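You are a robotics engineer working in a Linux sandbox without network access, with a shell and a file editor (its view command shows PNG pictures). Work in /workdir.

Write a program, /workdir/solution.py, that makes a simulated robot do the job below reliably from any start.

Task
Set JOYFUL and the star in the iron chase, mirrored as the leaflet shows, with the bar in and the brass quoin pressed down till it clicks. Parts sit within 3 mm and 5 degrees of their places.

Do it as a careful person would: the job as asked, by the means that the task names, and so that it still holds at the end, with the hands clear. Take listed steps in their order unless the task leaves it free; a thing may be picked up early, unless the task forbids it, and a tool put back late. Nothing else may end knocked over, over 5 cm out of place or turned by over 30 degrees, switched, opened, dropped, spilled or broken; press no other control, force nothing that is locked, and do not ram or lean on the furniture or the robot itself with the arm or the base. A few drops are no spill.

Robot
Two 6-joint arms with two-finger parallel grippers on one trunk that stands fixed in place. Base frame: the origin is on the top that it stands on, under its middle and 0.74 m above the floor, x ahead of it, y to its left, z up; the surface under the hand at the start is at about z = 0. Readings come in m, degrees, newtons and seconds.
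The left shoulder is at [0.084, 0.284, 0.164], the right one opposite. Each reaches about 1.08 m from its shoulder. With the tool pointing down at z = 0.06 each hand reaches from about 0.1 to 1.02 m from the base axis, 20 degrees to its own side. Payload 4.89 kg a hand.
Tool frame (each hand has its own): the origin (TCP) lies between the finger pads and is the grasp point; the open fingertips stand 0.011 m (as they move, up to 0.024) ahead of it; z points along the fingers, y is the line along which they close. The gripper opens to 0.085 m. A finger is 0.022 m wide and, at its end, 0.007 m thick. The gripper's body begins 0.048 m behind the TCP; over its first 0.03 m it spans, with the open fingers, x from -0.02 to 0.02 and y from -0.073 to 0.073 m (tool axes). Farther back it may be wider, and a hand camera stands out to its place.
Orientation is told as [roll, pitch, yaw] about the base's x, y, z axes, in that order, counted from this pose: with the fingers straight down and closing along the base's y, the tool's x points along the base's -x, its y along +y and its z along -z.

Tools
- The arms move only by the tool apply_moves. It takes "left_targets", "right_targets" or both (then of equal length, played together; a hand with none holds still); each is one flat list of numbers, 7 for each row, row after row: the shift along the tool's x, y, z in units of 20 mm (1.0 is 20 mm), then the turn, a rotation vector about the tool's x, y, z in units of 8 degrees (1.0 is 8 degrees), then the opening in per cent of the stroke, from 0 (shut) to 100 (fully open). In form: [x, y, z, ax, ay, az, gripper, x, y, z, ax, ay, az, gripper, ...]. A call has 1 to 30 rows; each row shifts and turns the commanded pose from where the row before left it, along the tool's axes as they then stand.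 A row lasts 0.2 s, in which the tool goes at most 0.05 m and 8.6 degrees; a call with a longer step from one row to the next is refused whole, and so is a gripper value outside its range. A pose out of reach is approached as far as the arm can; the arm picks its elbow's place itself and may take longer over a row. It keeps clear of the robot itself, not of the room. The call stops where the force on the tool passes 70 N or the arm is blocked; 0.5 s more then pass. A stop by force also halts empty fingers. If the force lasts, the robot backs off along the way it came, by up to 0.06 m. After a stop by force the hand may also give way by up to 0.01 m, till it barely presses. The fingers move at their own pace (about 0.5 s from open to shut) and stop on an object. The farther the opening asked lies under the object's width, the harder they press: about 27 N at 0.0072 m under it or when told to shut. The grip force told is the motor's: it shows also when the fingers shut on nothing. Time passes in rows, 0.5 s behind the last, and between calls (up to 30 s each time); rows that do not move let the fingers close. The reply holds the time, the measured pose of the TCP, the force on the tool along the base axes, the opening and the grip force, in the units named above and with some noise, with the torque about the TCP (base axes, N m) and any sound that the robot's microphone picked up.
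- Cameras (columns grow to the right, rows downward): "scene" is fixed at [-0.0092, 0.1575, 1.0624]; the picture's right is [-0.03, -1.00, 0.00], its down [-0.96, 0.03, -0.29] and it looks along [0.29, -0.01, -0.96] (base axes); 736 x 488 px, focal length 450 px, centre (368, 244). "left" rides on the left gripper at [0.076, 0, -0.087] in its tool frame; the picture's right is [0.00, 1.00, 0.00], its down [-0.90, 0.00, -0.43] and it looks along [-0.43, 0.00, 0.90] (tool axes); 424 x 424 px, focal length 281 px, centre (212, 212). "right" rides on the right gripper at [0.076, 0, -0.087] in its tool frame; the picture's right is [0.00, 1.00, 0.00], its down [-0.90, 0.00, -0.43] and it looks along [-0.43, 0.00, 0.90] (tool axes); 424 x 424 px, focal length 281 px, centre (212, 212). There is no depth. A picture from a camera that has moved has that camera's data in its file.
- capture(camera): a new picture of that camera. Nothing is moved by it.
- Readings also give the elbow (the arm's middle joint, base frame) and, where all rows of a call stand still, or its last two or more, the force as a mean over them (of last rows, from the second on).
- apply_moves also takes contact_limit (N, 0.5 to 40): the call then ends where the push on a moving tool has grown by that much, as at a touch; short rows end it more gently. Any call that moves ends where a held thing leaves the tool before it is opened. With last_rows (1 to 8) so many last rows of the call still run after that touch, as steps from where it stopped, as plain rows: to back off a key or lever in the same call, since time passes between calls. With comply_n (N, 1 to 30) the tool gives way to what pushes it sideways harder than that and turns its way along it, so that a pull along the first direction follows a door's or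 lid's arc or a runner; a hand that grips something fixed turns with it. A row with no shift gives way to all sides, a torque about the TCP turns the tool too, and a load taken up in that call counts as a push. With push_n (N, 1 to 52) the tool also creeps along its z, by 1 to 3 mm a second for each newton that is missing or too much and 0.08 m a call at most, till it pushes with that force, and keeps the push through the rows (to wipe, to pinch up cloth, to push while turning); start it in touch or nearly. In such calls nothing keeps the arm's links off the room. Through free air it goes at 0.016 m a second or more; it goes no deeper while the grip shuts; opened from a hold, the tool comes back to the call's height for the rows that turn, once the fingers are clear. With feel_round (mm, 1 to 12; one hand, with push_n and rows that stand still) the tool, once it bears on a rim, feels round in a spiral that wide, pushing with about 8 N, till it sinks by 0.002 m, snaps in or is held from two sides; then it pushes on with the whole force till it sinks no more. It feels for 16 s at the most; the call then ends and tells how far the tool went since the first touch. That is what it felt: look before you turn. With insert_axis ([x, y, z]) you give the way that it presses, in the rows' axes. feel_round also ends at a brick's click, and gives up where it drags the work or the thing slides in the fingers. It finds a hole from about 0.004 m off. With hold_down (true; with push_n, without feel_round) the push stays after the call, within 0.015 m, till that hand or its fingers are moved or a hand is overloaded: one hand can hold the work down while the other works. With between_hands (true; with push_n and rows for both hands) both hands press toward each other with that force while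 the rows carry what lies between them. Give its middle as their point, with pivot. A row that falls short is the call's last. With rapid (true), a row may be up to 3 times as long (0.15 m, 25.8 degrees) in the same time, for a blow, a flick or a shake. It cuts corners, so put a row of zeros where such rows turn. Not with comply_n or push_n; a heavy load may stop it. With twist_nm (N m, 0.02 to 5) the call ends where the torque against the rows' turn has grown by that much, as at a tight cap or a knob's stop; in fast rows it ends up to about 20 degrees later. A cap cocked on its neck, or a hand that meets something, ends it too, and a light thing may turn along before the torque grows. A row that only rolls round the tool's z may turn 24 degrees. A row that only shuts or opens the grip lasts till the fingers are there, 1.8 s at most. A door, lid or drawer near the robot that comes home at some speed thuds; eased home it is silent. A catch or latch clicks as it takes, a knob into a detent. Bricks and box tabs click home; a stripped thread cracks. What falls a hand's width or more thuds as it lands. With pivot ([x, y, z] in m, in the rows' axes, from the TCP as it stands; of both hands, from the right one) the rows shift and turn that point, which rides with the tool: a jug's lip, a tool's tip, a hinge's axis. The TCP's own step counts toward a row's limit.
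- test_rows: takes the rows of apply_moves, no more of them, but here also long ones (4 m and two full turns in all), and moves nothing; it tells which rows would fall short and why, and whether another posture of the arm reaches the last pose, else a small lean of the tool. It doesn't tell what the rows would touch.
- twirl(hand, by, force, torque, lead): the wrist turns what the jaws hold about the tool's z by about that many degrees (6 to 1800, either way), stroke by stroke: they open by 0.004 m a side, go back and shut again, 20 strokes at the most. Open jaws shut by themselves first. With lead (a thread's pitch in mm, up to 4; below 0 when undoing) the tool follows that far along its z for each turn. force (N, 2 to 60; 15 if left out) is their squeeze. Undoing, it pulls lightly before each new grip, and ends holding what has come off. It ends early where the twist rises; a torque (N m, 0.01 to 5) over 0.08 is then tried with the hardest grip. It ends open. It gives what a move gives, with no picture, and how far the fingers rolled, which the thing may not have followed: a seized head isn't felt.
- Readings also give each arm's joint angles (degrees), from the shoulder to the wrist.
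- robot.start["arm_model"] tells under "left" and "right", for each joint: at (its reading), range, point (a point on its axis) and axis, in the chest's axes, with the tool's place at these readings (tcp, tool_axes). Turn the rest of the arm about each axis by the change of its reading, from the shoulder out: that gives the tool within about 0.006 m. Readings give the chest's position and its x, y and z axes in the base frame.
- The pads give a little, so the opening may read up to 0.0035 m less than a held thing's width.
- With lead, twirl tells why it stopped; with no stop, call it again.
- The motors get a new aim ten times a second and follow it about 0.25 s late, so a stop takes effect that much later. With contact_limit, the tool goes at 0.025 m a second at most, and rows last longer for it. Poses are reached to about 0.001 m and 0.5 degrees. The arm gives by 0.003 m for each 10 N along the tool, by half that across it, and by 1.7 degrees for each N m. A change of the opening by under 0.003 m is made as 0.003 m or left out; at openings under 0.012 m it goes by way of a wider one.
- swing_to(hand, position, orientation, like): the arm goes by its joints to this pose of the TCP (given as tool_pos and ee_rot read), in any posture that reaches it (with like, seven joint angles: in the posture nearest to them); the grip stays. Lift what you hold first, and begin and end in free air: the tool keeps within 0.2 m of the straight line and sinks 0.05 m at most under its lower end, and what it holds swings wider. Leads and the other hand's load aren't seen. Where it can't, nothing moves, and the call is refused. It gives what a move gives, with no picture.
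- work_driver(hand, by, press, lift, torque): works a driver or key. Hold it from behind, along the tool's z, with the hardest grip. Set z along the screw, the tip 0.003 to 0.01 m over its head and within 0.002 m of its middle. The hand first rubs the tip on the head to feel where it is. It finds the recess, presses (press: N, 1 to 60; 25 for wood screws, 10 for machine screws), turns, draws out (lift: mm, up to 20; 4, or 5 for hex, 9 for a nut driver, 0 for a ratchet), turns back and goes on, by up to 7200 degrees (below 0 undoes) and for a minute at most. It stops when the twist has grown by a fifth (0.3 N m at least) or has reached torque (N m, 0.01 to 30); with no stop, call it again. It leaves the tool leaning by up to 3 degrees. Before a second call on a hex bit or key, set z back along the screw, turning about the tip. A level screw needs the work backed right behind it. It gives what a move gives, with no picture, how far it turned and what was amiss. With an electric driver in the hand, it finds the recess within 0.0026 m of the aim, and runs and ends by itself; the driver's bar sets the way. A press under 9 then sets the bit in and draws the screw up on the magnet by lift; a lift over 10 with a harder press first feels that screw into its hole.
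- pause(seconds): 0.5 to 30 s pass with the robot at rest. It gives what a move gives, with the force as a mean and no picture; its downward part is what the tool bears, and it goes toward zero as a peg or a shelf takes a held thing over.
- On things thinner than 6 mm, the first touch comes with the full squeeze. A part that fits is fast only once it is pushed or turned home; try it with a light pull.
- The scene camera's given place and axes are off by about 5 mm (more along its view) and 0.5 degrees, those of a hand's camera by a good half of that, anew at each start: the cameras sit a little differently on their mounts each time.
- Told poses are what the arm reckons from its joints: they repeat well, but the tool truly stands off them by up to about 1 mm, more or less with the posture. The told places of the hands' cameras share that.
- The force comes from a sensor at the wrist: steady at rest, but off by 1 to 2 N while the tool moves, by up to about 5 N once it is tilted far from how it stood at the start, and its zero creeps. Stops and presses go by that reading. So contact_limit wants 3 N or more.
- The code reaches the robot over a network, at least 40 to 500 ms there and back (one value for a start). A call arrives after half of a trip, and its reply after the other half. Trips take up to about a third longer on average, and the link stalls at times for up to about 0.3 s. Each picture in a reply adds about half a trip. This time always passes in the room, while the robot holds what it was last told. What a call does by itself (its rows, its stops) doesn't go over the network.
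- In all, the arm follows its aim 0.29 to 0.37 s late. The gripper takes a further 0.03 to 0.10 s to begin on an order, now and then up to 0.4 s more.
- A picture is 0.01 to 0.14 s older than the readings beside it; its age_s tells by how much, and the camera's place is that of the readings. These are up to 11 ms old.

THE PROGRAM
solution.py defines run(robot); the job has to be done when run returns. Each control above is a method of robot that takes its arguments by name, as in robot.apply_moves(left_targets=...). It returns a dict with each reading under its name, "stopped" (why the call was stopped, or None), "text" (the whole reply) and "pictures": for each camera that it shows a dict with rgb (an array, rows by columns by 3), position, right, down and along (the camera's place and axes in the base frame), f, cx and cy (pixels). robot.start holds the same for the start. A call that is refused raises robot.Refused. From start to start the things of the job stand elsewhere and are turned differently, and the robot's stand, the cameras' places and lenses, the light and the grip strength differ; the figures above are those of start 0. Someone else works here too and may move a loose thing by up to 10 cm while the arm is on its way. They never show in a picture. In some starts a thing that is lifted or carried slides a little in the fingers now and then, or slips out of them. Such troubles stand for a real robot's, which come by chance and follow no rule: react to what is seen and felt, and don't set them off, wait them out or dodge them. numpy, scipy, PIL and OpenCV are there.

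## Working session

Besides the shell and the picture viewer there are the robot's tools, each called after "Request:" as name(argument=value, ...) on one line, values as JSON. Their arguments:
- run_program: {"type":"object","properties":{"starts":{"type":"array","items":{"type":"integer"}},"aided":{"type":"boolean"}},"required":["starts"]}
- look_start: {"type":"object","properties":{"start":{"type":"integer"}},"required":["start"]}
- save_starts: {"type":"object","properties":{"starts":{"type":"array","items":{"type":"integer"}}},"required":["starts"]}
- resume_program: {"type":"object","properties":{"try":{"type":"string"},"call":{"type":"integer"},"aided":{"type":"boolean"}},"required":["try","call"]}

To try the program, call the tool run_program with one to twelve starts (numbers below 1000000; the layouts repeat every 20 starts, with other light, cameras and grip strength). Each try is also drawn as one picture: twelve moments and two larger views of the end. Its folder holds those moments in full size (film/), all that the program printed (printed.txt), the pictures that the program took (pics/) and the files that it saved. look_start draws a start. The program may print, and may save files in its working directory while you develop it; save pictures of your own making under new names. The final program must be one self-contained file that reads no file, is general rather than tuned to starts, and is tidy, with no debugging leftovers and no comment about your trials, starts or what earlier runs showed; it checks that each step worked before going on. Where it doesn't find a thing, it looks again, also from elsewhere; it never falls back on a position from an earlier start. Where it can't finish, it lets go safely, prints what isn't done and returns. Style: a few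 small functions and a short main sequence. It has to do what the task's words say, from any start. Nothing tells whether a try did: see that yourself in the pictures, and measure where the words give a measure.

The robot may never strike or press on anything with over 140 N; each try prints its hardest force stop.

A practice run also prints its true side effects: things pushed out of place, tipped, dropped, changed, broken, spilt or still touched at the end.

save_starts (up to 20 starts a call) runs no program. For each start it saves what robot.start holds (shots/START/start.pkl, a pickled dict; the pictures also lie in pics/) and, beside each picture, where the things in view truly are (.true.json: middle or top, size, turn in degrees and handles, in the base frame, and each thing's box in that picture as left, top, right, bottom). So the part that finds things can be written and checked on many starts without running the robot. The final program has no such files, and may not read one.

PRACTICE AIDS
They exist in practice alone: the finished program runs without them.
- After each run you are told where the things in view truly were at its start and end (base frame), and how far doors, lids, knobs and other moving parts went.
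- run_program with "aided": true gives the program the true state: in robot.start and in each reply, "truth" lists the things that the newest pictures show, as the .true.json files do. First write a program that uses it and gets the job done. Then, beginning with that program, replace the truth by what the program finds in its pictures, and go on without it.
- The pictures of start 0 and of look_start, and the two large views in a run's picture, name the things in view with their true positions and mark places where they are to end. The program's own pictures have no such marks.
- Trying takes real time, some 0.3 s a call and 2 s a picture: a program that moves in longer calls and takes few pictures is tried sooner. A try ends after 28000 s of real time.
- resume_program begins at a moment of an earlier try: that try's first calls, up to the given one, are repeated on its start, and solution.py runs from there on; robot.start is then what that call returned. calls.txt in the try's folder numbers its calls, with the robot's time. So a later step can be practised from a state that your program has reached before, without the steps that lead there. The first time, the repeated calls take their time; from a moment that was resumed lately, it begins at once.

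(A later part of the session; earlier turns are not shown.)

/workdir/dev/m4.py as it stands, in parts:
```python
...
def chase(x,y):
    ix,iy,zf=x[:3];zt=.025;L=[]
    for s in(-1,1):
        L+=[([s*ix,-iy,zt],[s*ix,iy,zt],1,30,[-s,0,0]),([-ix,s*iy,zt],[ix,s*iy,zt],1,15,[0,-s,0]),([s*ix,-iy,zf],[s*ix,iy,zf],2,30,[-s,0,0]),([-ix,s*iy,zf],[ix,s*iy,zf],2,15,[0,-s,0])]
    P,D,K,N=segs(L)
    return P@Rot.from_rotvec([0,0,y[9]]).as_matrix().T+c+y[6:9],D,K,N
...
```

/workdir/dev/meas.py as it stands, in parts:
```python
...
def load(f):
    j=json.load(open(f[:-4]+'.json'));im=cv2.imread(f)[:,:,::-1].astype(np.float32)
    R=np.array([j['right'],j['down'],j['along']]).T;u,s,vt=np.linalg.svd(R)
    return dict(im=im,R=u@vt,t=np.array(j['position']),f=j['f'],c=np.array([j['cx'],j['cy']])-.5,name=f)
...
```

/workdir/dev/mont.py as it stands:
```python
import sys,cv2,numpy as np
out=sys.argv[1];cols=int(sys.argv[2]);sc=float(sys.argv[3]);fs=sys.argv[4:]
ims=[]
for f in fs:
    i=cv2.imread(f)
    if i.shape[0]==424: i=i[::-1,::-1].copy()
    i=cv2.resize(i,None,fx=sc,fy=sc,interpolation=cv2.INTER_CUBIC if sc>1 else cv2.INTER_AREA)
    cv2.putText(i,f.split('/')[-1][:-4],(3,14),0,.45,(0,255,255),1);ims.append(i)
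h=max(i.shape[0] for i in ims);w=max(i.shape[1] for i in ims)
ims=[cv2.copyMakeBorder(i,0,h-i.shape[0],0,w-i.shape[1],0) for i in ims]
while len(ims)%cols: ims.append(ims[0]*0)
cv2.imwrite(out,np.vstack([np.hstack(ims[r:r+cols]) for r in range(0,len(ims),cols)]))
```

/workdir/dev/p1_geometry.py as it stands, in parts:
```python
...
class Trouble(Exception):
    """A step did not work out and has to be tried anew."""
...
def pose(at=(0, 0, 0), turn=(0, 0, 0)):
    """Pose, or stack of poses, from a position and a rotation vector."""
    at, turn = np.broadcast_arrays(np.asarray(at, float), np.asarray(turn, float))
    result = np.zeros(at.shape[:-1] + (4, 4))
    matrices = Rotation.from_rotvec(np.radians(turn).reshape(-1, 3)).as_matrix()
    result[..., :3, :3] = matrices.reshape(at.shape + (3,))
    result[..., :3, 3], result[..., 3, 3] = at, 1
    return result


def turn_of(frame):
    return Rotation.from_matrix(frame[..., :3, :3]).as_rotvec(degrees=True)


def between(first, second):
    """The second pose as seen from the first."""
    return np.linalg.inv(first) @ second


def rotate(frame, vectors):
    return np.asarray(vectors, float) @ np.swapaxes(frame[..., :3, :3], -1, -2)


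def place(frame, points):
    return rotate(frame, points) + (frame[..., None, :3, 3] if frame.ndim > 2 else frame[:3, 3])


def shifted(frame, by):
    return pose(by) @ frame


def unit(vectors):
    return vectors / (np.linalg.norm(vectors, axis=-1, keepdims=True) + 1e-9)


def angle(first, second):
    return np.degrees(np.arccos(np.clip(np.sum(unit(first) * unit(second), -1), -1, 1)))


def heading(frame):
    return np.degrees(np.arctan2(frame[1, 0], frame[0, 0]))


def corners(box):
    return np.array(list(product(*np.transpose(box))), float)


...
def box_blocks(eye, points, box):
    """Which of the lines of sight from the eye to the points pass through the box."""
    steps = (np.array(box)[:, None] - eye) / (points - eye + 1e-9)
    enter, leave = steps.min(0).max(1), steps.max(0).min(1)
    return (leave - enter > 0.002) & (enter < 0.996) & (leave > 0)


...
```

```bash
cd /workdir
cat > dev/p2_shapes.py <<'E'


# ---------------------------------------------------------------- the things of the job

def arc(x, y, rx, ry, start, end):
    turns = np.radians(np.linspace(start, end, 3 + int(abs(end - start) * rx / 200)))
    return list(zip(x + rx * np.cos(turns), y + ry * np.sin(turns)))


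def rectangle(x, y):
    return [(-x, -y), (x, -y), (x, y), (-x, y)]


# Width and mirrored outline of each block in the order of setting, from right to left.
TYPE = {
    'J': (18, [[(14.5, 2), (14.5, 7)] + arc(-7.5, 0, 7, 7, 90, 290) + arc(-7.5, 0, 2, 2, 290, 90)]),
    'O': (30, [arc(0, 0, 14.5, 13, 0, 346), arc(0, 0, 9.5, 8, 341, 0)]),
    'Y': (25.5, [[(-0.9, 2.5), (-14.5, 2.5), (-14.5, -2.5), (-0.9, -2.5)]
                 + arc(12, -8.2, 2.6, 2.6, -125, 55) + [(4.5, 0)]
                 + arc(12, 8.2, 2.6, 2.6, -55, 125)]),
    'F': (23, [[(-14.5, -9.5), (14.5, -9.5), (14.5, 9.5), (9.5, 9.5), (9.5, -4.5), (2.5, -4.5),
                (2.5, 6.7), (-2.5, 6.7), (-2.5, -4.5), (-14.5, -4.5)]]),
    'U': (28, [[(14.5, 7), (14.5, 12)] + arc(-2.5, 0, 12, 12, 90, 270)
               + [(14.5, -12), (14.5, -7)] + arc(-2.5, 0, 7, 7, 270, 90)]),
    'L': (20.5, [[(-14.5, -8.2), (14.5, -8.2), (14.5, -3.2), (-9.5, -3.2), (-9.5, 8.2),
                  (-14.5, 8.2)]]),
    'star': (34, [[arc(-1.3, 0, r, r, 36 * i, 0)[0] for i, r in enumerate([15.8, 6.6] * 5)]]),
}
BLOCK_LENGTH, BODY, RELIEF = 36, 21.3, 1.7
BAR, QUOIN, BOARD = (14, 180, 18), (22, 50, 21), (240, 520, 8)
# The chase, from the middle of its floor: inner half sizes, wall, floor plate and lugs.
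INNER_X, INNER_Y, WALL, WALL_TOP, PLATE = 36.65, 91, 9, 12, 5
LUG_X, LUG_IN, LUG_OUT, LUG_TOP = -21.7, 25.6, 35.5, 10


def edge(start, end, first, second, brighter=(0, 0, 0)):
    """Samples along an edge: point, direction, both faces' normals and the way to the light side."""
    start, end = np.array(start, float), np.array(end, float)
    length = np.linalg.norm(end - start)
    count = int(np.clip(length / 3, 1, 9 + length / 12))
    return [[start + (end - start) * (i + 0.5) / count, unit(end - start), first, second, brighter]
            for i in range(count)]


def sides(outline, z):
    """Start, end and outward normal of each side of an outline with the solid on its left."""
    ring = np.c_[outline, np.full(len(outline), z)]
    ahead = np.roll(ring, -1, 0)
    return list(zip(ring, ahead, np.cross(unit(ahead - ring), Z)))


class Thing:
    """A rigid thing: boxes that hide and obstruct, edges that can be seen, and its pose."""

    def __init__(self, name, boxes, edges=(), at=None):
        self.name, self.boxes, self.edges, self.pose = name, boxes, np.array(edges, float), at


class Part(Thing):
    """A box with its frame in the middle, of one colour but for the darker marks on its top."""

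    def __init__(self, name, size, colour, marks=(), relief=0):
        self.size, self.colour, self.half = np.array(size, float), colour, np.array(size) / 2
        x, y, z = self.half
        edges = []
        for a, b, side in sides(rectangle(x, y), z):
            edges += edge(a, b, side, Z) + edge(a - 2 * z * Z, b - 2 * z * Z, side, -Z)
            edges += edge(a, a - 2 * z * Z, side, unit(a - b))
        for outline in marks if relief else ():
            for a, b, side in sides(outline, z + relief / 2):
                edges += edge(a, b, Z, Z, side)
        super().__init__(name, [[-self.half, self.half + relief * Z]], edges)


def make_parts():
    blocks = [Part(name, (BLOCK_LENGTH, width, BODY), 'wood', glyph, RELIEF)
              for name, (width, glyph) in TYPE.items()]
    grooves = [np.add(rectangle(7.8, 0.6), (0, 6 * i)) for i in range(-3, 4)]
    return blocks + [Part('bar', BAR, 'brown'), Part('quoin', QUOIN, 'brass', grooves)]


def make_chase():
    x, y, wide, long = INNER_X, INNER_Y, INNER_X + WALL, INNER_Y + WALL
    boxes = [[(-wide, -long, -PLATE), (wide, long, -0.7)]]
    inner = [(-x, y), (x, y), (x, -y), (-x, -y)]
    for s, first, last in ((-1, -LUG_OUT, -LUG_IN), (1, LUG_IN, LUG_OUT)):
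        boxes += [[(s * x, -long, 0), (s * wide, long, WALL_TOP)],
                  [(-wide, s * y, 0), (wide, s * long, WALL_TOP)],
                  [(-x, first, 0), (LUG_X, last, LUG_TOP)]]
        inner += [(-x, first), (LUG_X, first), (LUG_X, last), (-x, last)]
    edges = []
    for a, b, side in sides(inner, 0):
        top = (LUG_TOP if LUG_X in (a[0], b[0]) else WALL_TOP) * Z
        edges += edge(a - 0.4 * Z, b - 0.4 * Z, Z, Z, side)
        edges += edge(a + top, b + top, -side, -side, side)
    for a, b, side in sides(rectangle(wide, long), WALL_TOP):
        edges += edge(a, b, side, Z)
    return Thing('chase', boxes, edges)


def tip_ahead(gap):
    """How far the fingertips stand ahead of the tool's origin at this opening."""
    return np.interp(gap, [0, 14, 36, 50, 60, 70, 78, 85],
                     [23.9, 24.4, 22.9, 21, 19, 16.4, 13.8, 11.2])


def make_hand(gap, at=None):
    """The gripper in the tool's frame, with the edges of its open fingers."""
    tip, y = tip_ahead(gap), gap / 2
    boxes, edges = [], []
    for s in (-1, 1):
        boxes += [[(-11, s * y, tip - 38), (11, s * (y + 7), tip)],
                  [(-8, s * y, tip - 38), (8, s * (y + 13.5), tip - 6)],
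                  [(-15, s * (y + 1), tip - 52), (15, s * (y + 24), tip - 29)],
                  [(-20, s * y / 2, -90), (20, s * (66 + gap / 9), tip - 48)]]
        pad, back = s * (y + 0.4), s * (y + 7.1)
        edges += edge((11, pad + s, tip - 3.4), (11, back - s, tip - 3.4), -Z, -Z, Z)
        edges += edge((-9, pad, tip), (9, pad, tip), -Z, -Z, -s * Y)
        edges += edge((-11, pad, tip - 25), (-11, pad, tip - 4), -Z, -Z, -s * Y)
        edges += edge((11, back, tip - 13), (11, back, tip - 4), -Z, -Z, s * Y)
    return Thing('hand', boxes + [[(-30, -40, -90), (30, 40, -48)]], edges, at)


# What stands behind the fingers, in the tool's frame: body, camera and plug.
WRIST_BOXES = [[(-38, -38, -190), (38, 38, -90)], [(38, -24, -120), (102, 24, -80)],
               [(-54, -22, -122), (-25, 22, -82)]]
E
cat > dev/p3_track.py <<'E'


# ---------------------------------------------------------------- measuring in pictures

def nudged(frame, step, axes):
    """The frame shifted and turned about its own origin by six numbers along the given axes."""
    step = np.asarray(step, float)
    result = pose(turn=step[..., 3:] @ axes.T) @ frame
    result[..., :3, 3] = frame[..., :3, 3] + step[..., :3] @ axes.T
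    return result


def camera_pose(picture):
    axes = np.array([picture['right'], picture['down'], picture['along']]).T
    return pose(np.array(picture['position']) * 1000,
                Rotation.from_matrix(axes).as_rotvec(degrees=True))


def sample(image, pixels):
    flat = np.clip(pixels.reshape(-1, pixels.shape[-2], 2), -9, 9999).astype(np.float32)
    values = cv2.remap(image, flat, None, cv2.INTER_LINEAR, borderMode=cv2.BORDER_REPLICATE)
    return values.reshape(pixels.shape[:-1] + image.shape[2:])


class View:
    """A picture with the place of its camera, and the hand that it was taken from."""

    def __init__(self, picture, correction=np.eye(4), hand=None):
        self.rgb = np.asarray(picture['rgb'], np.float32)
        self.light = (self.rgb / 255) ** 2.2
        self.focal, self.centre = picture['f'], np.array([picture['cx'], picture['cy']]) - 0.5
        self.told, self.hand = camera_pose(picture), hand
        self.pose = self.told @ correction

    @property
    def eye(self):
        return self.pose[:3, 3]

    def project(self, points):
        local = (points - self.eye) @ self.pose[:3, :3]
        return local[..., :2] / np.maximum(local[..., 2:], 1) * self.focal + self.centre

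    def onto(self, pixels, height):
        """Where the lines of sight through these pixels meet the level at this height."""
        flat = (np.asarray(pixels, float) - self.centre) / self.focal
        rays = rotate(self.pose, np.concatenate([flat, np.ones_like(flat[..., :1])], -1))
        drop = np.minimum(rays[..., 2:], -0.05)
        return self.eye + rays * (np.asarray(height)[..., None] - self.eye[2]) / drop

    def frames(self, pixels, margin=4):
        return ((pixels > margin) & (pixels < np.array(self.rgb.shape[1::-1]) - margin)).all(-1)

    def shows(self, points, things):
        """Which points lie in the picture and behind none of the things."""
        seen = self.frames(self.project(points))
        for thing in things:
            inverse = np.linalg.inv(thing.pose)
            eye, local = place(inverse, self.eye), place(inverse, points)
            for box in thing.boxes:
                seen &= ~box_blocks(eye, local, box)
        return seen

    def edges_of(self, thing, frame):
        """Points, pixels and normals of a thing's edges, and which of them stand out clearly."""
        points = place(frame, thing.edges[:, 0])
        along, first, second = (rotate(frame, thing.edges[:, i]) for i in (1, 2, 3))
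        sight = unit(self.eye - points)
        facing = np.array([np.sum(sight * first, -1), np.sum(sight * second, -1)])
        clear = (facing.max(0) > 0.12) & (np.abs(facing - 0.05) > 0.07).all(0)
        pixels = self.project(points)
        normals = unit(self.project(points + along * 0.1) - pixels)[..., ::-1] * (1, -1)
        return points, pixels, normals, clear


def match_edges(view, thing, radius, hiding):
    """Looks across each visible edge sample for the picture's edge.

    Gives the points, their normals in the picture, how far off the edge was found, and a weight.
    """
    points, pixels, normals, clear = view.edges_of(thing, thing.pose)
    others = [other for other in hiding if other is not thing]
    if thing.name != 'hand':
        clear &= view.shows(points, [thing] if len(thing.boxes) > 1 else [])
        for side in (-1, 1):
            clear &= view.shows(points + side * rotate(view.pose, normals @ np.eye(2, 3)), others)
    if not clear.any():
        return points[clear], normals[clear], np.zeros(0), np.zeros(0)
    points, pixels, normals = points[clear], pixels[clear], normals[clear]
    brighter = view.project(points + rotate(thing.pose, thing.edges[clear, 4])) - pixels
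    sign = np.sign(np.sum(brighter * normals, 1))
    steps = np.arange(-radius - 2.5, radius + 2.6, 0.5)
    across = pixels[:, None] + steps[:, None] * normals[:, None]
    tangents = normals[:, None, ::-1] * (1, -1)
    profile = np.mean([sample(view.light, across + t * tangents) for t in (-1.5, -0.5, 0.5, 1.5)], 0)
    slope = cv2.filter2D(profile, -1, np.array([[-0.1, -0.4, -0.5, 0, 0.5, 0.4, 0.1]]))
    strength = np.linalg.norm(slope, axis=2) * (slope[..., 1] * sign[:, None] >= 0)
    middle = strength[:, 4:-4]
    peaks = middle * ((middle >= strength[:, 3:-5]) & (middle > strength[:, 5:-3]))
    best = (peaks * np.exp(-0.5 * (steps[4:-4] / radius) ** 2)).argmax(1) + 4
    rows = np.arange(len(best))
    before, peak, after = (strength[rows, best + i] for i in (-1, 0, 1))
    offsets = steps[best] + 0.25 * (before - after) / np.minimum(before - 2 * peak + after, -1e-9)
    contrast = peaks[rows, best - 4] / (np.linalg.norm(profile[rows, best], axis=1) + 0.03)
    return points, normals, offsets, np.clip((contrast - 0.08) / 0.4, 0, 1)


def leverage(view, points, normals, frame, axes):
    """How far edges move in the picture for each mm and degree that the frame is nudged."""
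    local = (points - view.eye) @ view.pose[:3, :3]
    depth = local[:, 2:]
    pull = np.c_[normals, -np.sum(normals * local[:, :2], 1) / depth[:, 0]] * view.focal / depth
    pull = rotate(view.pose, pull)
    return np.c_[pull @ axes, np.radians(np.cross(points - frame[:3, 3], pull) @ axes)]


def robust_step(levers, offsets, weights, so_far, spread, radius):
    """The nudge that best explains the offsets, given how far off the start is likely to be."""
    stiffness, step = (0.6 / np.asarray(spread, float)) ** 2, np.zeros(len(spread))
    for scale in (1, 0.7, 0.5, 0.35, 0.25, 0.25):
        trust = weights / (1 + ((offsets - levers @ step) / (scale * radius)) ** 2) ** 1.5
        step = np.linalg.solve(levers.T @ (levers * trust[:, None]) + np.diag(stiffness),
                               levers.T @ (trust * offsets) - stiffness * so_far)
    return step


def track(thing, views, spread, hiding=(), axes=np.eye(3), radii=(4, 3, 2, 1.5, 1.5)):
    """Refines a thing's pose by its edges. Gives the share of them that fit, and their number."""
    start, moved = thing.pose, np.zeros(6)
    for radius in radii:
        rows = []
        for view in views:
            points, normals, offsets, weights = match_edges(view, thing, radius, [view.hand, *hiding])
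            rows.append(np.c_[leverage(view, points, normals, thing.pose, axes), offsets, weights])
        rows = np.concatenate(rows)
        moved += robust_step(rows[:, :6], rows[:, 6], rows[:, 7], moved, spread, radius)
        thing.pose = nudged(start, moved, axes)
    fits = np.minimum(3 * rows[:, 7], 1) * np.exp(-(rows[:, 6] / 0.9) ** 2)
    return fits.sum() / max(len(fits), 1), len(fits)


def fit_mount(views, chase):
    """Where a hand's camera truly sits, from views of the chase and of the open fingers."""
    start, moved = chase.pose, np.zeros(12)
    for radius in (12, 9, 6, 4, 3, 2, 2, 1.5, 1.5):
        rows = []
        for view, thing in product(views, (chase, None)):
            if thing is None and radius > 4:
                continue
            points, normals, offsets, weights = match_edges(view, thing or view.hand, radius,
                                                            [view.hand])
            of_chase = leverage(view, points, normals, chase.pose, np.eye(3)) * (thing is chase)
            of_camera = -leverage(view, points, normals, view.pose, view.pose[:3, :3])
            rows.append(np.c_[of_chase, of_camera, offsets, weights])
        rows = np.concatenate(rows)
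        moved += robust_step(rows[:, :12], rows[:, 12], rows[:, 13], moved,
                             (6, 6, 2, 0.05, 0.05, 2, 3, 3, 7, 0.3, 0.3, 0.3), radius)
        chase.pose, correction = nudged(start, moved[:6], np.eye(3)), pose(moved[6:9], moved[9:])
        for view in views:
            view.pose = view.told @ correction
    fits = np.abs(rows[rows[:, 13] > 0.5, 12]) < 0.8
    return correction, fits.sum() / max(len(fits), 40 * len(views))
E
cat > dev/p5_arm.py <<'E'


# ---------------------------------------------------------------- the arms

OPEN = 85


def pointing(at, yaw=0, pitch=0):
    """Tool pose with the fingers down, pitched and then turned about the vertical."""
    return pose(at, yaw * Z) @ pose(turn=(180 + pitch) * Y)


class Arm:
    """One arm with its gripper and camera."""

    def __init__(self, robot, side):
        self.robot, self.side, self.outward = robot, side, 1 if side == 'left' else -1
        self.shoulder = 1000 * np.add(robot.start['arm_model'][side]['point'][0],
                                      robot.start['chest position'])
        self.read(robot.start)
        self.aim, self.opening = self.tool, OPEN
        self.mount = between(self.tool, camera_pose(robot.start['pictures'][side]))
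        self.correction = np.eye(4)

    def read(self, reply):
        turn = Rotation.from_euler('xyz', reply[self.side + '_ee_rot'], degrees=True)
        self.tool = pose(np.multiply(reply[self.side + '_tool_pos'], 1000),
                         turn.as_rotvec(degrees=True)) @ pointing((0, 0, 0))
        self.gap = reply[self.side + '_finger_gap'] * 1000
        self.force, self.reply = np.array(reply[self.side + '_contact_force']), reply

    def look(self):
        picture = self.robot.capture(camera=self.side)['pictures'][self.side]
        self.tool = camera_pose(picture) @ np.linalg.inv(self.mount)
        return View(picture, self.correction, make_hand(self.gap, self.tool))

    def wrist(self, at, along):
        """For a tool at this point and direction: its wrist, the wrist's axis and the arm's normal."""
        centre = at - 242 * along
        x, y, _ = centre - self.shoulder
        pan = np.arctan2(y, x) + self.outward * np.arcsin(134 / max(np.hypot(x, y), 134))
        across = np.array([-np.sin(pan), np.cos(pan), 0])
        return centre, unit(np.cross(across, along)), across

    def roll(self, tool):
        _, axis, _ = self.wrist(tool[:3, 3], tool[:3, 2])
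        return np.degrees(np.arctan2(-axis @ tool[:3, 1], axis @ tool[:3, 0]))

    def wrist_joints(self, tool):
        """Points in the wrist's housings, or None where the arm cannot hold this pose well."""
        centre, axis, across = self.wrist(tool[:3, 3], tool[:3, 2])
        elbow_side = centre + 100 * axis + self.outward * 134 * across
        if (np.linalg.norm((centre - self.shoulder)[:2]) < 190 or abs(self.roll(tool)) > 168
                or not 160 < np.linalg.norm(elbow_side - self.shoulder) < 795
                or abs(across @ tool[:3, 2]) > 0.9):
            return None
        return np.array([centre, centre + 100 * axis, elbow_side, centre + 70 * tool[:3, 2]])

    def path(self, start, goal, step=40):
        """Poses along a straight line, with the last joint going the way that its range allows."""
        rolls = self.roll(start), self.roll(goal)
        count = int(1 + max(np.linalg.norm(goal[:3, 3] - start[:3, 3]) / step,
                            (abs(rolls[1] - rolls[0]) + angle(start[:3, 2], goal[:3, 2])) / 8))
        while True:
            poses = []
            for share in np.linspace(0, 1, count + 1):
                frame = start + (goal - start) * share
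                along = unit(frame[:3, 2])
                _, axis, _ = self.wrist(frame[:3, 3], along)
                x = rotate(pose(turn=along * np.interp(share, (0, 1), rolls)), axis)
                frame[:3, :3] = np.c_[x, np.cross(along, x), along]
                poses.append(frame)
            poses = np.array(poses)
            if np.linalg.norm(turn_of(between(poses[:-1], poses[1:])), axis=1).max() < 8.3:
                return list(poses[1:])
            if count > 200:
                raise Trouble('the wrist cannot follow this way')
            count += 1 + count // 8

    def rows(self, poses):
        steps = between(np.array([self.aim] + poses[:-1]), np.array(poses))
        opening = np.full(len(poses), self.opening / OPEN * 100)
        rows = np.c_[steps[:, :3, 3] / 20, turn_of(steps) / 8, opening]
        return {self.side + '_targets': rows.ravel().tolist()}

    def reaches(self, poses):
        """Whether the robot itself finds these poses, taken in turn, in reach."""
        sparse = poses[::-1][::1 + len(poses) // 29][::-1]
        return 'fall short' not in self.robot.test_rows(**self.rows(sparse))['text']

    def play(self, poses, **options):
        """Goes through the poses, one to a row. Tells whether it got there without being stopped."""
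        for first in range(0, len(poses), 30):
            chunk = poses[first:first + 30]
            self.read(self.robot.apply_moves(**self.rows(chunk), **options))
            self.aim = chunk[-1]
            miss = between(self.aim, self.tool)
            if (self.reply['stopped'] or np.linalg.norm(miss[:3, 3]) > 5
                    or np.linalg.norm(turn_of(miss)) > 3):
                self.aim = self.tool
                return False
        return True

    def move(self, goal, step=40, rest=0, **options):
        return self.play(self.path(self.aim, goal, step) + [goal] * rest, **options)

    def grip(self, opening):
        self.opening = float(np.clip(opening, 0, OPEN))
        self.play([self.aim])
E
cat > dev/build.sh <<'E'
#!/bin/bash
# usage: build.sh [extra files]; joins the pieces into solution.py
cd /workdir; cat dev/p[1-9]_*.py "$@" > solution.py; python -m py_compile solution.py && wc -l solution.py
E
chmod +x dev/build.sh
cat > dev/x_collect.py <<'E'


def run(robot):
    import pickle
    log=open('log.txt','w');out=[]
    arms=[Arm(robot,s) for s in('right','left')]
    sv=View(robot.start['pictures']['scene'])
    l=np.log(sv.rgb+10);m=(l[...,1]-l[...,0]>.2)&(l[...,1]-l[...,2]>.02)
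    m=cv2.morphologyEx(m.astype('u1'),cv2.MORPH_OPEN,np.ones((3,3)))
    P=sv.onto(np.argwhere(m)[:,::-1],8);P=P[(P[:,0]>50)&(P[:,0]<550)&(abs(P[:,1])<500)]
    c=np.percentile(P,[2,98],axis=0).mean(0);print('board',c.round(),file=log)
    def go(a,T,rest=0):
        ok=a.move(T,rest=rest)
        if not ok:print('SHORT',a.side,T[:3,3].round(),a.reply['text'][:300],file=log)
    def shot(a,tag):
        p=robot.capture(camera=a.side)['pictures'][a.side]
        out.append(dict(tag=tag,side=a.side,pic=p,gap=a.gap,mount=a.mount))
    def aimed(at,dist,yaw,pitch,a):
        T=pointing((0,0,0),yaw,pitch);C=T@a.mount
        return shifted(T,at-dist*C[:3,2]-C[:3,3])
    park=lambda a:pointing((560,a.outward*286,450))
    for a in arms: go(a,shifted(a.aim,(0,0,400-a.aim[2,3])))
    for a in arms: go(a,park(a))
    truth=[t for t in robot.start.get('truth',[]) if 'letterpress board' in t['name']]
    if truth:c=np.array(truth[0]['centre'])*1000
    c[2]=8
    for a in arms[::-1]:
        go(a,aimed(c+(30,0,0),410,0,25,a),1);shot(a,'top')
        if a.side=='right':
            for dy in(170,-170):
                T=aimed(c+(10,dy,0),340,0,25,a)
                if a.wrist_joints(T) is not None and a.reaches(a.path(a.aim,T)):go(a,T,1);shot(a,'survey')
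                else:print('no survey',dy,file=log)
        ch=c+(-50,0,5)
        go(a,pointing(ch+(0,0,300)))
        for at,yaw,pitch in(((0,45,90),-90,0),((30,-45,85),0,20),((0,45,90),0,0),((0,-45,90),90,0)):
            T=pointing(ch+at,yaw,pitch)
            if a.wrist_joints(T) is not None and a.reaches(a.path(a.aim,T)):go(a,T,2);shot(a,'cal')
            else:print('no cal',a.side,yaw,a.wrist_joints(T) is None,file=log)
        if a.side=='right':
            for dy in(170,-170):
              for yaw in (0,90,-90):
                T=aimed(c+(0,dy,0),260,yaw,0,a)
                if a.wrist_joints(T) is not None and a.reaches(a.path(a.aim,T)):go(a,T,1);shot(a,'side')
                else:print('no side',dy,yaw,file=log)
        go(a,shifted(a.aim,(0,0,380-a.aim[2,3])));go(a,park(a))
    for o in out:o['pic']=dict(o['pic'],rgb=np.asarray(o['pic']['rgb'],np.uint8))
    pickle.dump(out,open('views.pkl','wb'));log.close()
E
dev/build.sh dev/x_collect.py
```

```text
530 solution.py
```

Request:
run_program(starts=[10,11,6], aided=true)

```text
start 10: the program ran to its end; ended at 95 s after 62 calls; force stops 0; side effects: none; picture: runs/008_start10/film.png
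truly, at the start (base frame, m): letter j block middle [0.463, -0.02, 0.009], turned -90.0 degrees; letter o block middle [0.223, -0.423, 0.02], turned 6.0 degrees; letter y block middle [0.207, 0.002, 0.02], turned -67.0 degrees; letter f block middle [0.325, -0.325, 0.02], turned -170.0 degrees; letter u block middle [0.337, 0.076, 0.02], turned -178.0 degrees; letter l block middle [0.419, -0.379, 0.02], turned -120.0 degrees; star block middle [0.302, 0.015, 0.02], turned -136.0 degrees; spacing bar middle [0.403, -0.175, 0.017], turned -90.0 degrees; brass quoin middle [0.349, -0.093, 0.019], turned 88.0 degrees; greeting in type leaflet middle [0.59, -0.164, 0.133], turned -84.0 degrees; envelope pack middle [0.62, 0.315, 0.01], turned -83.0 degrees; jute twine middle [0.63, -0.605, 0.037], turned 90.0 degrees; letterpress board middle [0.315, -0.175, 0.004], turned -90.0 degrees
truly, at the end (base frame, m): letter j block middle [0.463, -0.02, 0.009], turned -90.0 degrees; letter o block middle [0.223, -0.423, 0.02], turned 6.0 degrees; letter y block middle [0.207, 0.002, 0.02], turned -67.0 degrees; letter f block middle [0.325, -0.325, 0.02], turned -170.0 degrees; letter u block middle [0.337, 0.076, 0.02], turned -178.0 degrees; letter l block middle [0.419, -0.379, 0.02], turned -120.0 degrees; star block middle [0.302, 0.015, 0.02], turned -136.0 degrees; spacing bar middle [0.403, -0.175, 0.017], turned -90.0 degrees; brass quoin middle [0.349, -0.093, 0.019], turned 88.0 degrees; greeting in type leaflet middle [0.59, -0.164, 0.133], turned -84.0 degrees; envelope pack middle [0.62, 0.315, 0.01], turned -83.0 degrees

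start 11: the program ran to its end; ended at 92 s after 62 calls; force stops 0; side effects: none; picture: runs/008_start11/film.png
truly, at the start (base frame, m): letter j block middle [0.296, 0.127, 0.02], turned -16.0 degrees; letter o block middle [0.383, -0.307, 0.02], turned -164.0 degrees; letter y block middle [0.245, 0.07, 0.02], turned 80.0 degrees; letter f block middle [0.457, -0.28, 0.012], turned -142.0 degrees; letter u block middle [0.237, 0.155, 0.02], turned -21.0 degrees; letter l block middle [0.326, -0.244, 0.02], turned 177.0 degrees; star block middle [0.359, 0.052, 0.02], turned -65.0 degrees; spacing bar middle [0.447, 0.016, 0.009], turned -92.0 degrees; brass quoin middle [0.351, -0.075, 0.019], turned -90.0 degrees; greeting in type leaflet middle [0.586, -0.107, 0.133], turned -95.0 degrees; envelope pack middle [0.62, 0.415, 0.01], turned -83.0 degrees; letterpress board middle [0.315, -0.075, 0.004], turned -90.0 degrees; iron chase middle [0.265, -0.075, 0.017], turned -90.0 degrees
truly, at the end (base frame, m): letter j block middle [0.296, 0.127, 0.02], turned -16.0 degrees; letter o block middle [0.383, -0.307, 0.02], turned -164.0 degrees; letter y block middle [0.245, 0.07, 0.02], turned 80.0 degrees; letter f block middle [0.457, -0.28, 0.012], turned -142.0 degrees; letter u block middle [0.237, 0.155, 0.02], turned -21.0 degrees; letter l block middle [0.326, -0.244, 0.02], turned 177.0 degrees; star block middle [0.359, 0.052, 0.02], turned -65.0 degrees; spacing bar middle [0.447, 0.016, 0.009], turned -92.0 degrees; brass quoin middle [0.351, -0.075, 0.019], turned -90.0 degrees; greeting in type leaflet middle [0.586, -0.107, 0.133], turned -95.0 degrees

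start 6: the program ran to its end; ended at 97 s after 62 calls; force stops 0; side effects: none; picture: runs/008_start6/film.png
truly, at the start (base frame, m): letter j block middle [0.254, 0.077, 0.02], turned 162.0 degrees; letter o block middle [0.116, -0.261, 0.02], turned -14.0 degrees; letter y block middle [0.232, 0.163, 0.02], turned -35.0 degrees; letter f block middle [0.344, -0.29, 0.017], turned 86.0 degrees; letter u block middle [0.14, 0.171, 0.02], turned -132.0 degrees; letter l block middle [0.254, -0.233, 0.02], turned -155.0 degrees; star block middle [0.25, 0.01, 0.02], turned -93.0 degrees; spacing bar middle [0.303, -0.075, 0.017], turned -90.0 degrees; brass quoin middle [0.251, -0.075, 0.019], turned -90.0 degrees; envelope pack middle [0.52, 0.415, 0.01], turned -83.0 degrees; greeting in type leaflet middle [0.483, 0.053, 0.133], turned -94.0 degrees; letterpress board middle [0.215, -0.075, 0.004], turned -90.0 degrees
truly, at the end (base frame, m): letter j block middle [0.254, 0.077, 0.02], turned 162.0 degrees; letter o block middle [0.116, -0.261, 0.02], turned -14.0 degrees; letter y block middle [0.232, 0.163, 0.02], turned -35.0 degrees; letter f block middle [0.344, -0.29, 0.017], turned 86.0 degrees; letter u block middle [0.14, 0.171, 0.02], turned -132.0 degrees; letter l block middle [0.254, -0.233, 0.02], turned -155.0 degrees; star block middle [0.25, 0.01, 0.02], turned -93.0 degrees; spacing bar middle [0.303, -0.075, 0.017], turned -90.0 degrees; brass quoin middle [0.251, -0.075, 0.019], turned -90.0 degrees; greeting in type leaflet middle [0.483, 0.053, 0.133], turned -94.0 degrees
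```

```bash
cd /workdir && tail -n 20 runs/008*/log.txt | cut -c1-330; python dev/mont.py tmp/a.png 5 0.8 $(ls runs/008_start10/pics/*_right.png | tail -n 13) $(ls runs/008_start10/pics/*_left.png | tail -n 5| head -2)
```

```text
==> runs/008_start10/log.txt <==
board [ 312. -183.    8.]

==> runs/008_start11/log.txt <==
board [307. -61.   8.]

==> runs/008_start6/log.txt <==
board [214. -77.   8.]
```

View /workdir/tmp/a.png

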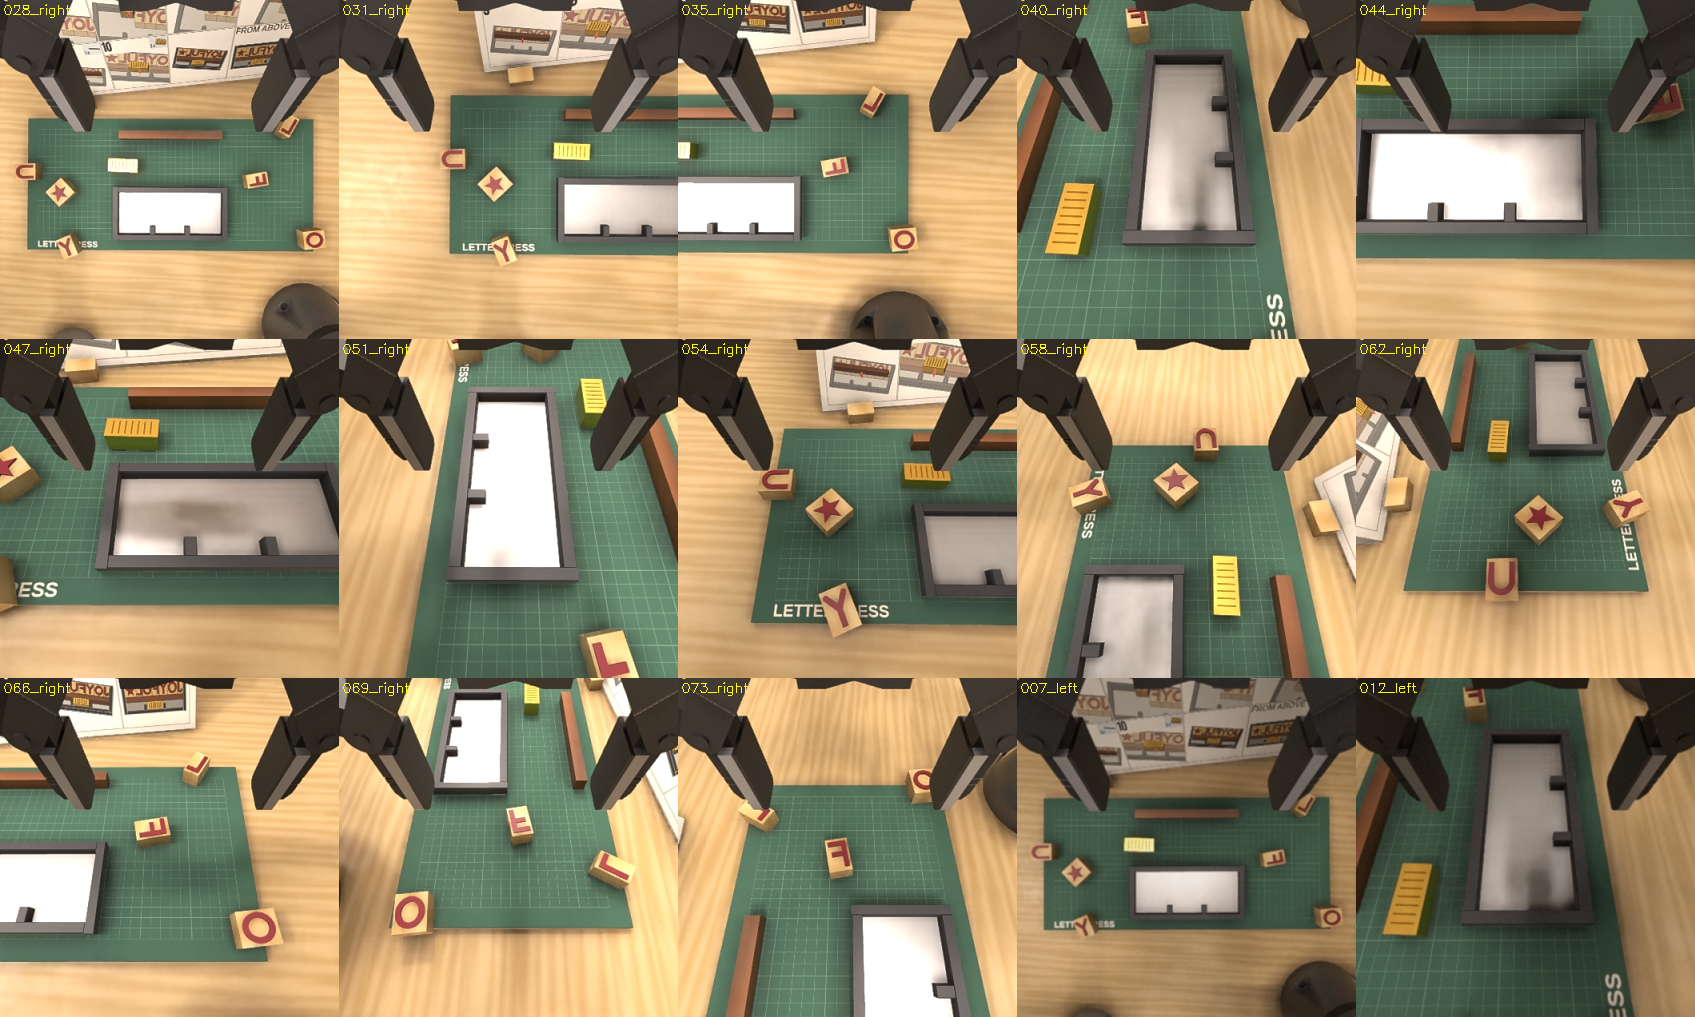

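```bash
cd /workdir && cat > dev/dl.py <<'E'
import sys,glob,pickle,json,time,re
src=''.join(open(f).read() for f in sorted(glob.glob('/workdir/dev/p[1-9]_*.py')))
open('/workdir/tmp/_lib.py','w').write(src);sys.path.insert(0,'/workdir/tmp')
from _lib import *
import _lib
np.set_printoptions(suppress=True,linewidth=200,precision=2)
def truth(s):
    T={}
    for c in('scene','left','right'):
        for t in json.load(open(f'/workdir/shots/{s%20}/pics/000_{c}.true.json'))['things']:
            n=t['name'];k=n.split()[1].upper() if n.startswith('letter ') else 'star' if 'star' in n else n.split()[-1];T[k]=t
    return T
def mkview(o,corr=np.eye(4)):
    tool=camera_pose(o['pic'])@np.linalg.inv(o['mount'])
    return View(o['pic'],corr,make_hand(o['gap'],tool))
def draw(view,things,sc=2,boxes=(),crop=None):
    im=cv2.resize(view.rgb[:,:,::-1].astype('u1'),None,fx=sc,fy=sc,interpolation=cv2.INTER_CUBIC)
    for t in things:
        if t.pose is None or not len(t.edges):continue
        P,n,off,w=match_edges(view,t,1.5,[view.hand]+[k for k in things if k.pose is not None and k.name!='hand'])
        for p,o,k in zip(view.project(P),off,w):
            cv2.circle(im,tuple(((p+.5)*sc*8-4).round().astype(int)),8,(0,255,0) if k>.2 and abs(o)<.7 else (0,0,255) if k>.2 else (255,0,255),-1,cv2.LINE_AA,3)
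    for t in boxes:
        for b in t.boxes:
            uv=view.project(place(t.pose,corners(b)));h=cv2.convexHull(np.clip((uv+.5)*sc,-9e3,9e3).astype('i4'));cv2.polylines(im,[h],True,(255,255,0),1)
    if im.shape[0]==im.shape[1]: im=im[::-1,::-1].copy()
    return im
def sheet(ims,cols,out='/workdir/tmp/a.png'):
    h=max(i.shape[0] for i in ims);w=max(i.shape[1] for i in ims)
    ims=[cv2.copyMakeBorder(i,0,h-i.shape[0],0,w-i.shape[1],0) for i in ims]
    ims=ims+[ims[0]*0]*(-len(ims)%cols);cv2.imwrite(out,np.vstack([np.hstack(ims[i:i+cols]) for i in range(0,len(ims),cols)]))
E
cat > dev/t1.py <<'E'
from dl import *
B={10:(315,-175),11:(315,-75),6:(215,-75)}
ims=[]
for s in(10,11,6):
    O=pickle.load(open(f'runs/008_start{s}/views.pkl','rb'))
    for side in('right','left'):
        V=[mkview(o) for o in O if o['side']==side and o['tag']=='cal']
        for d in((0,0),(4,-4)):
            ch=make_chase();ch.pose=pose((B[s][0]-50+d[0],B[s][1]+d[1],13));t=time.time()
            for v in V:v.pose=v.told
            c,q=fit_mount(V,ch)
            print(s,side,c[:3,3],turn_of(c),'chase',ch.pose[:3,3]-(B[s][0]-50,B[s][1],13),heading(ch.pose).round(2),round(q,2),round(time.time()-t,2))
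        if s==10: ims+=[draw(v,[ch,v.hand],boxes=[v.hand]*(i==0)) for i,v in enumerate(V[:2])]
sheet(ims,2)
E
export OMP_NUM_THREADS=1; PYTHONPATH=dev python dev/t1.py
```

```text
Traceback (most recent call last):
  File "/workdir/dev/t1.py", line 1, in <module>
    from dl import *
  File "/workdir/dev/dl.py", line 4, in <module>
    from _lib import *
  File "/workdir/tmp/_lib.py", line 9, in <module>
    import cv2
ModuleNotFoundError: No module named 'cv2'
```

View /workdir/tmp/a.png

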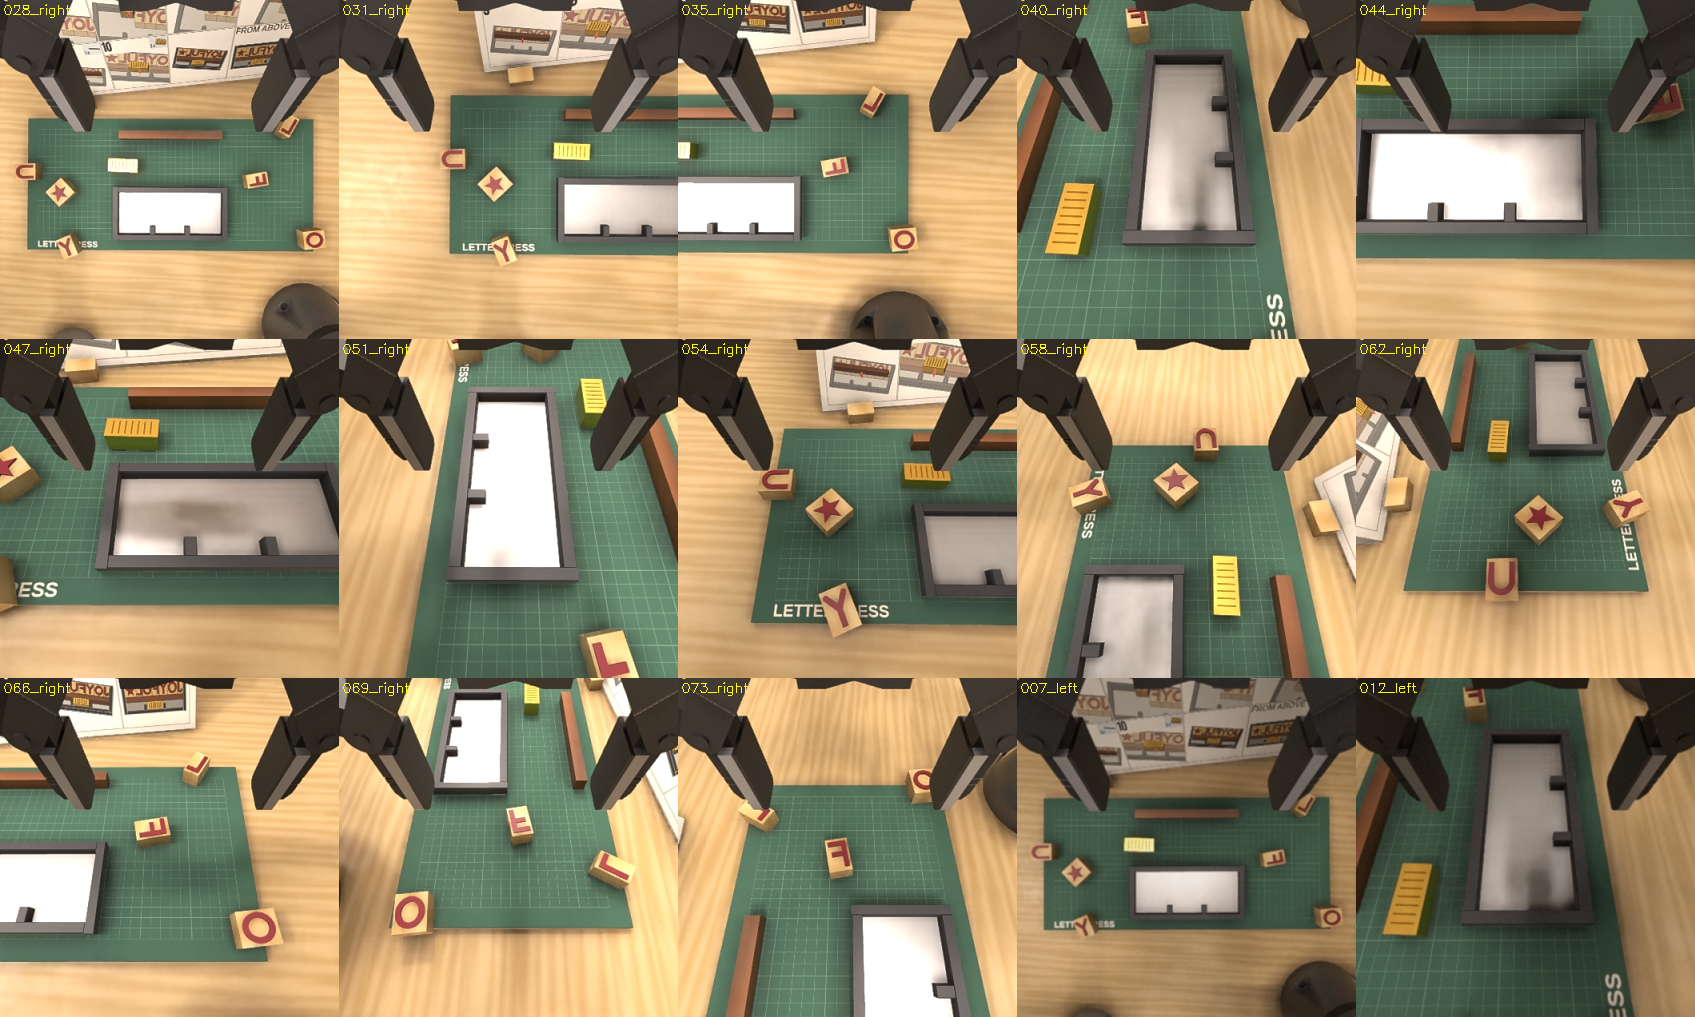

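```bash
cd /workdir && export OMP_NUM_THREADS=1; python dev/t1.py
```

```text
10 right [ 0.82 -0.42  0.47] [ 0.09  0.28 -0.36] chase [0.86 0.51 0.63] 0.34 0.87 0.09
10 right [ 0.82 -0.43  0.46] [ 0.09  0.28 -0.36] chase [0.86 0.51 0.64] 0.34 0.87 0.09
10 left [ 0.49 -0.5   1.77] [-0.19  0.18  0.23] chase [0.33 0.57 1.36] 0.27 0.87 0.09
10 left [ 0.49 -0.49  1.77] [-0.18  0.18  0.23] chase [0.33 0.57 1.36] 0.27 0.87 0.09
11 right [ 0.9   0.87 -1.75] [ 0.47 -0.21 -0.22] chase [-0.59 -0.75  0.17] 0.07 0.92 0.09
11 right [ 0.9   0.87 -1.75] [ 0.47 -0.21 -0.22] chase [-0.59 -0.75  0.18] 0.07 0.92 0.09
11 left [ 2.41 -0.7  -2.59] [-0.36 -0.14  0.2 ] chase [-0.32 -0.25  0.44] -0.06 0.95 0.09
11 left [ 2.41 -0.7  -2.59] [-0.36 -0.14  0.2 ] chase [-0.32 -0.25  0.44] -0.06 0.95 0.09
6 right [ 2.47 -1.56 -3.48] [ 0.04 -0.13 -0.1 ] chase [ 0.02 -1.06 -0.2 ] 0.03 0.88 0.09
6 right [ 2.47 -1.56 -3.48] [ 0.04 -0.13 -0.1 ] chase [ 0.03 -1.06 -0.2 ] 0.03 0.88 0.09
6 left [ 2.63 -1.92  3.35] [-0.09 -0.03 -0.22] chase [-0.06 -0.29  0.45] -0.02 0.92 0.09
6 left [ 2.63 -1.92  3.35] [-0.08 -0.03 -0.22] chase [-0.06 -0.29  0.45] -0.02 0.93 0.09
```

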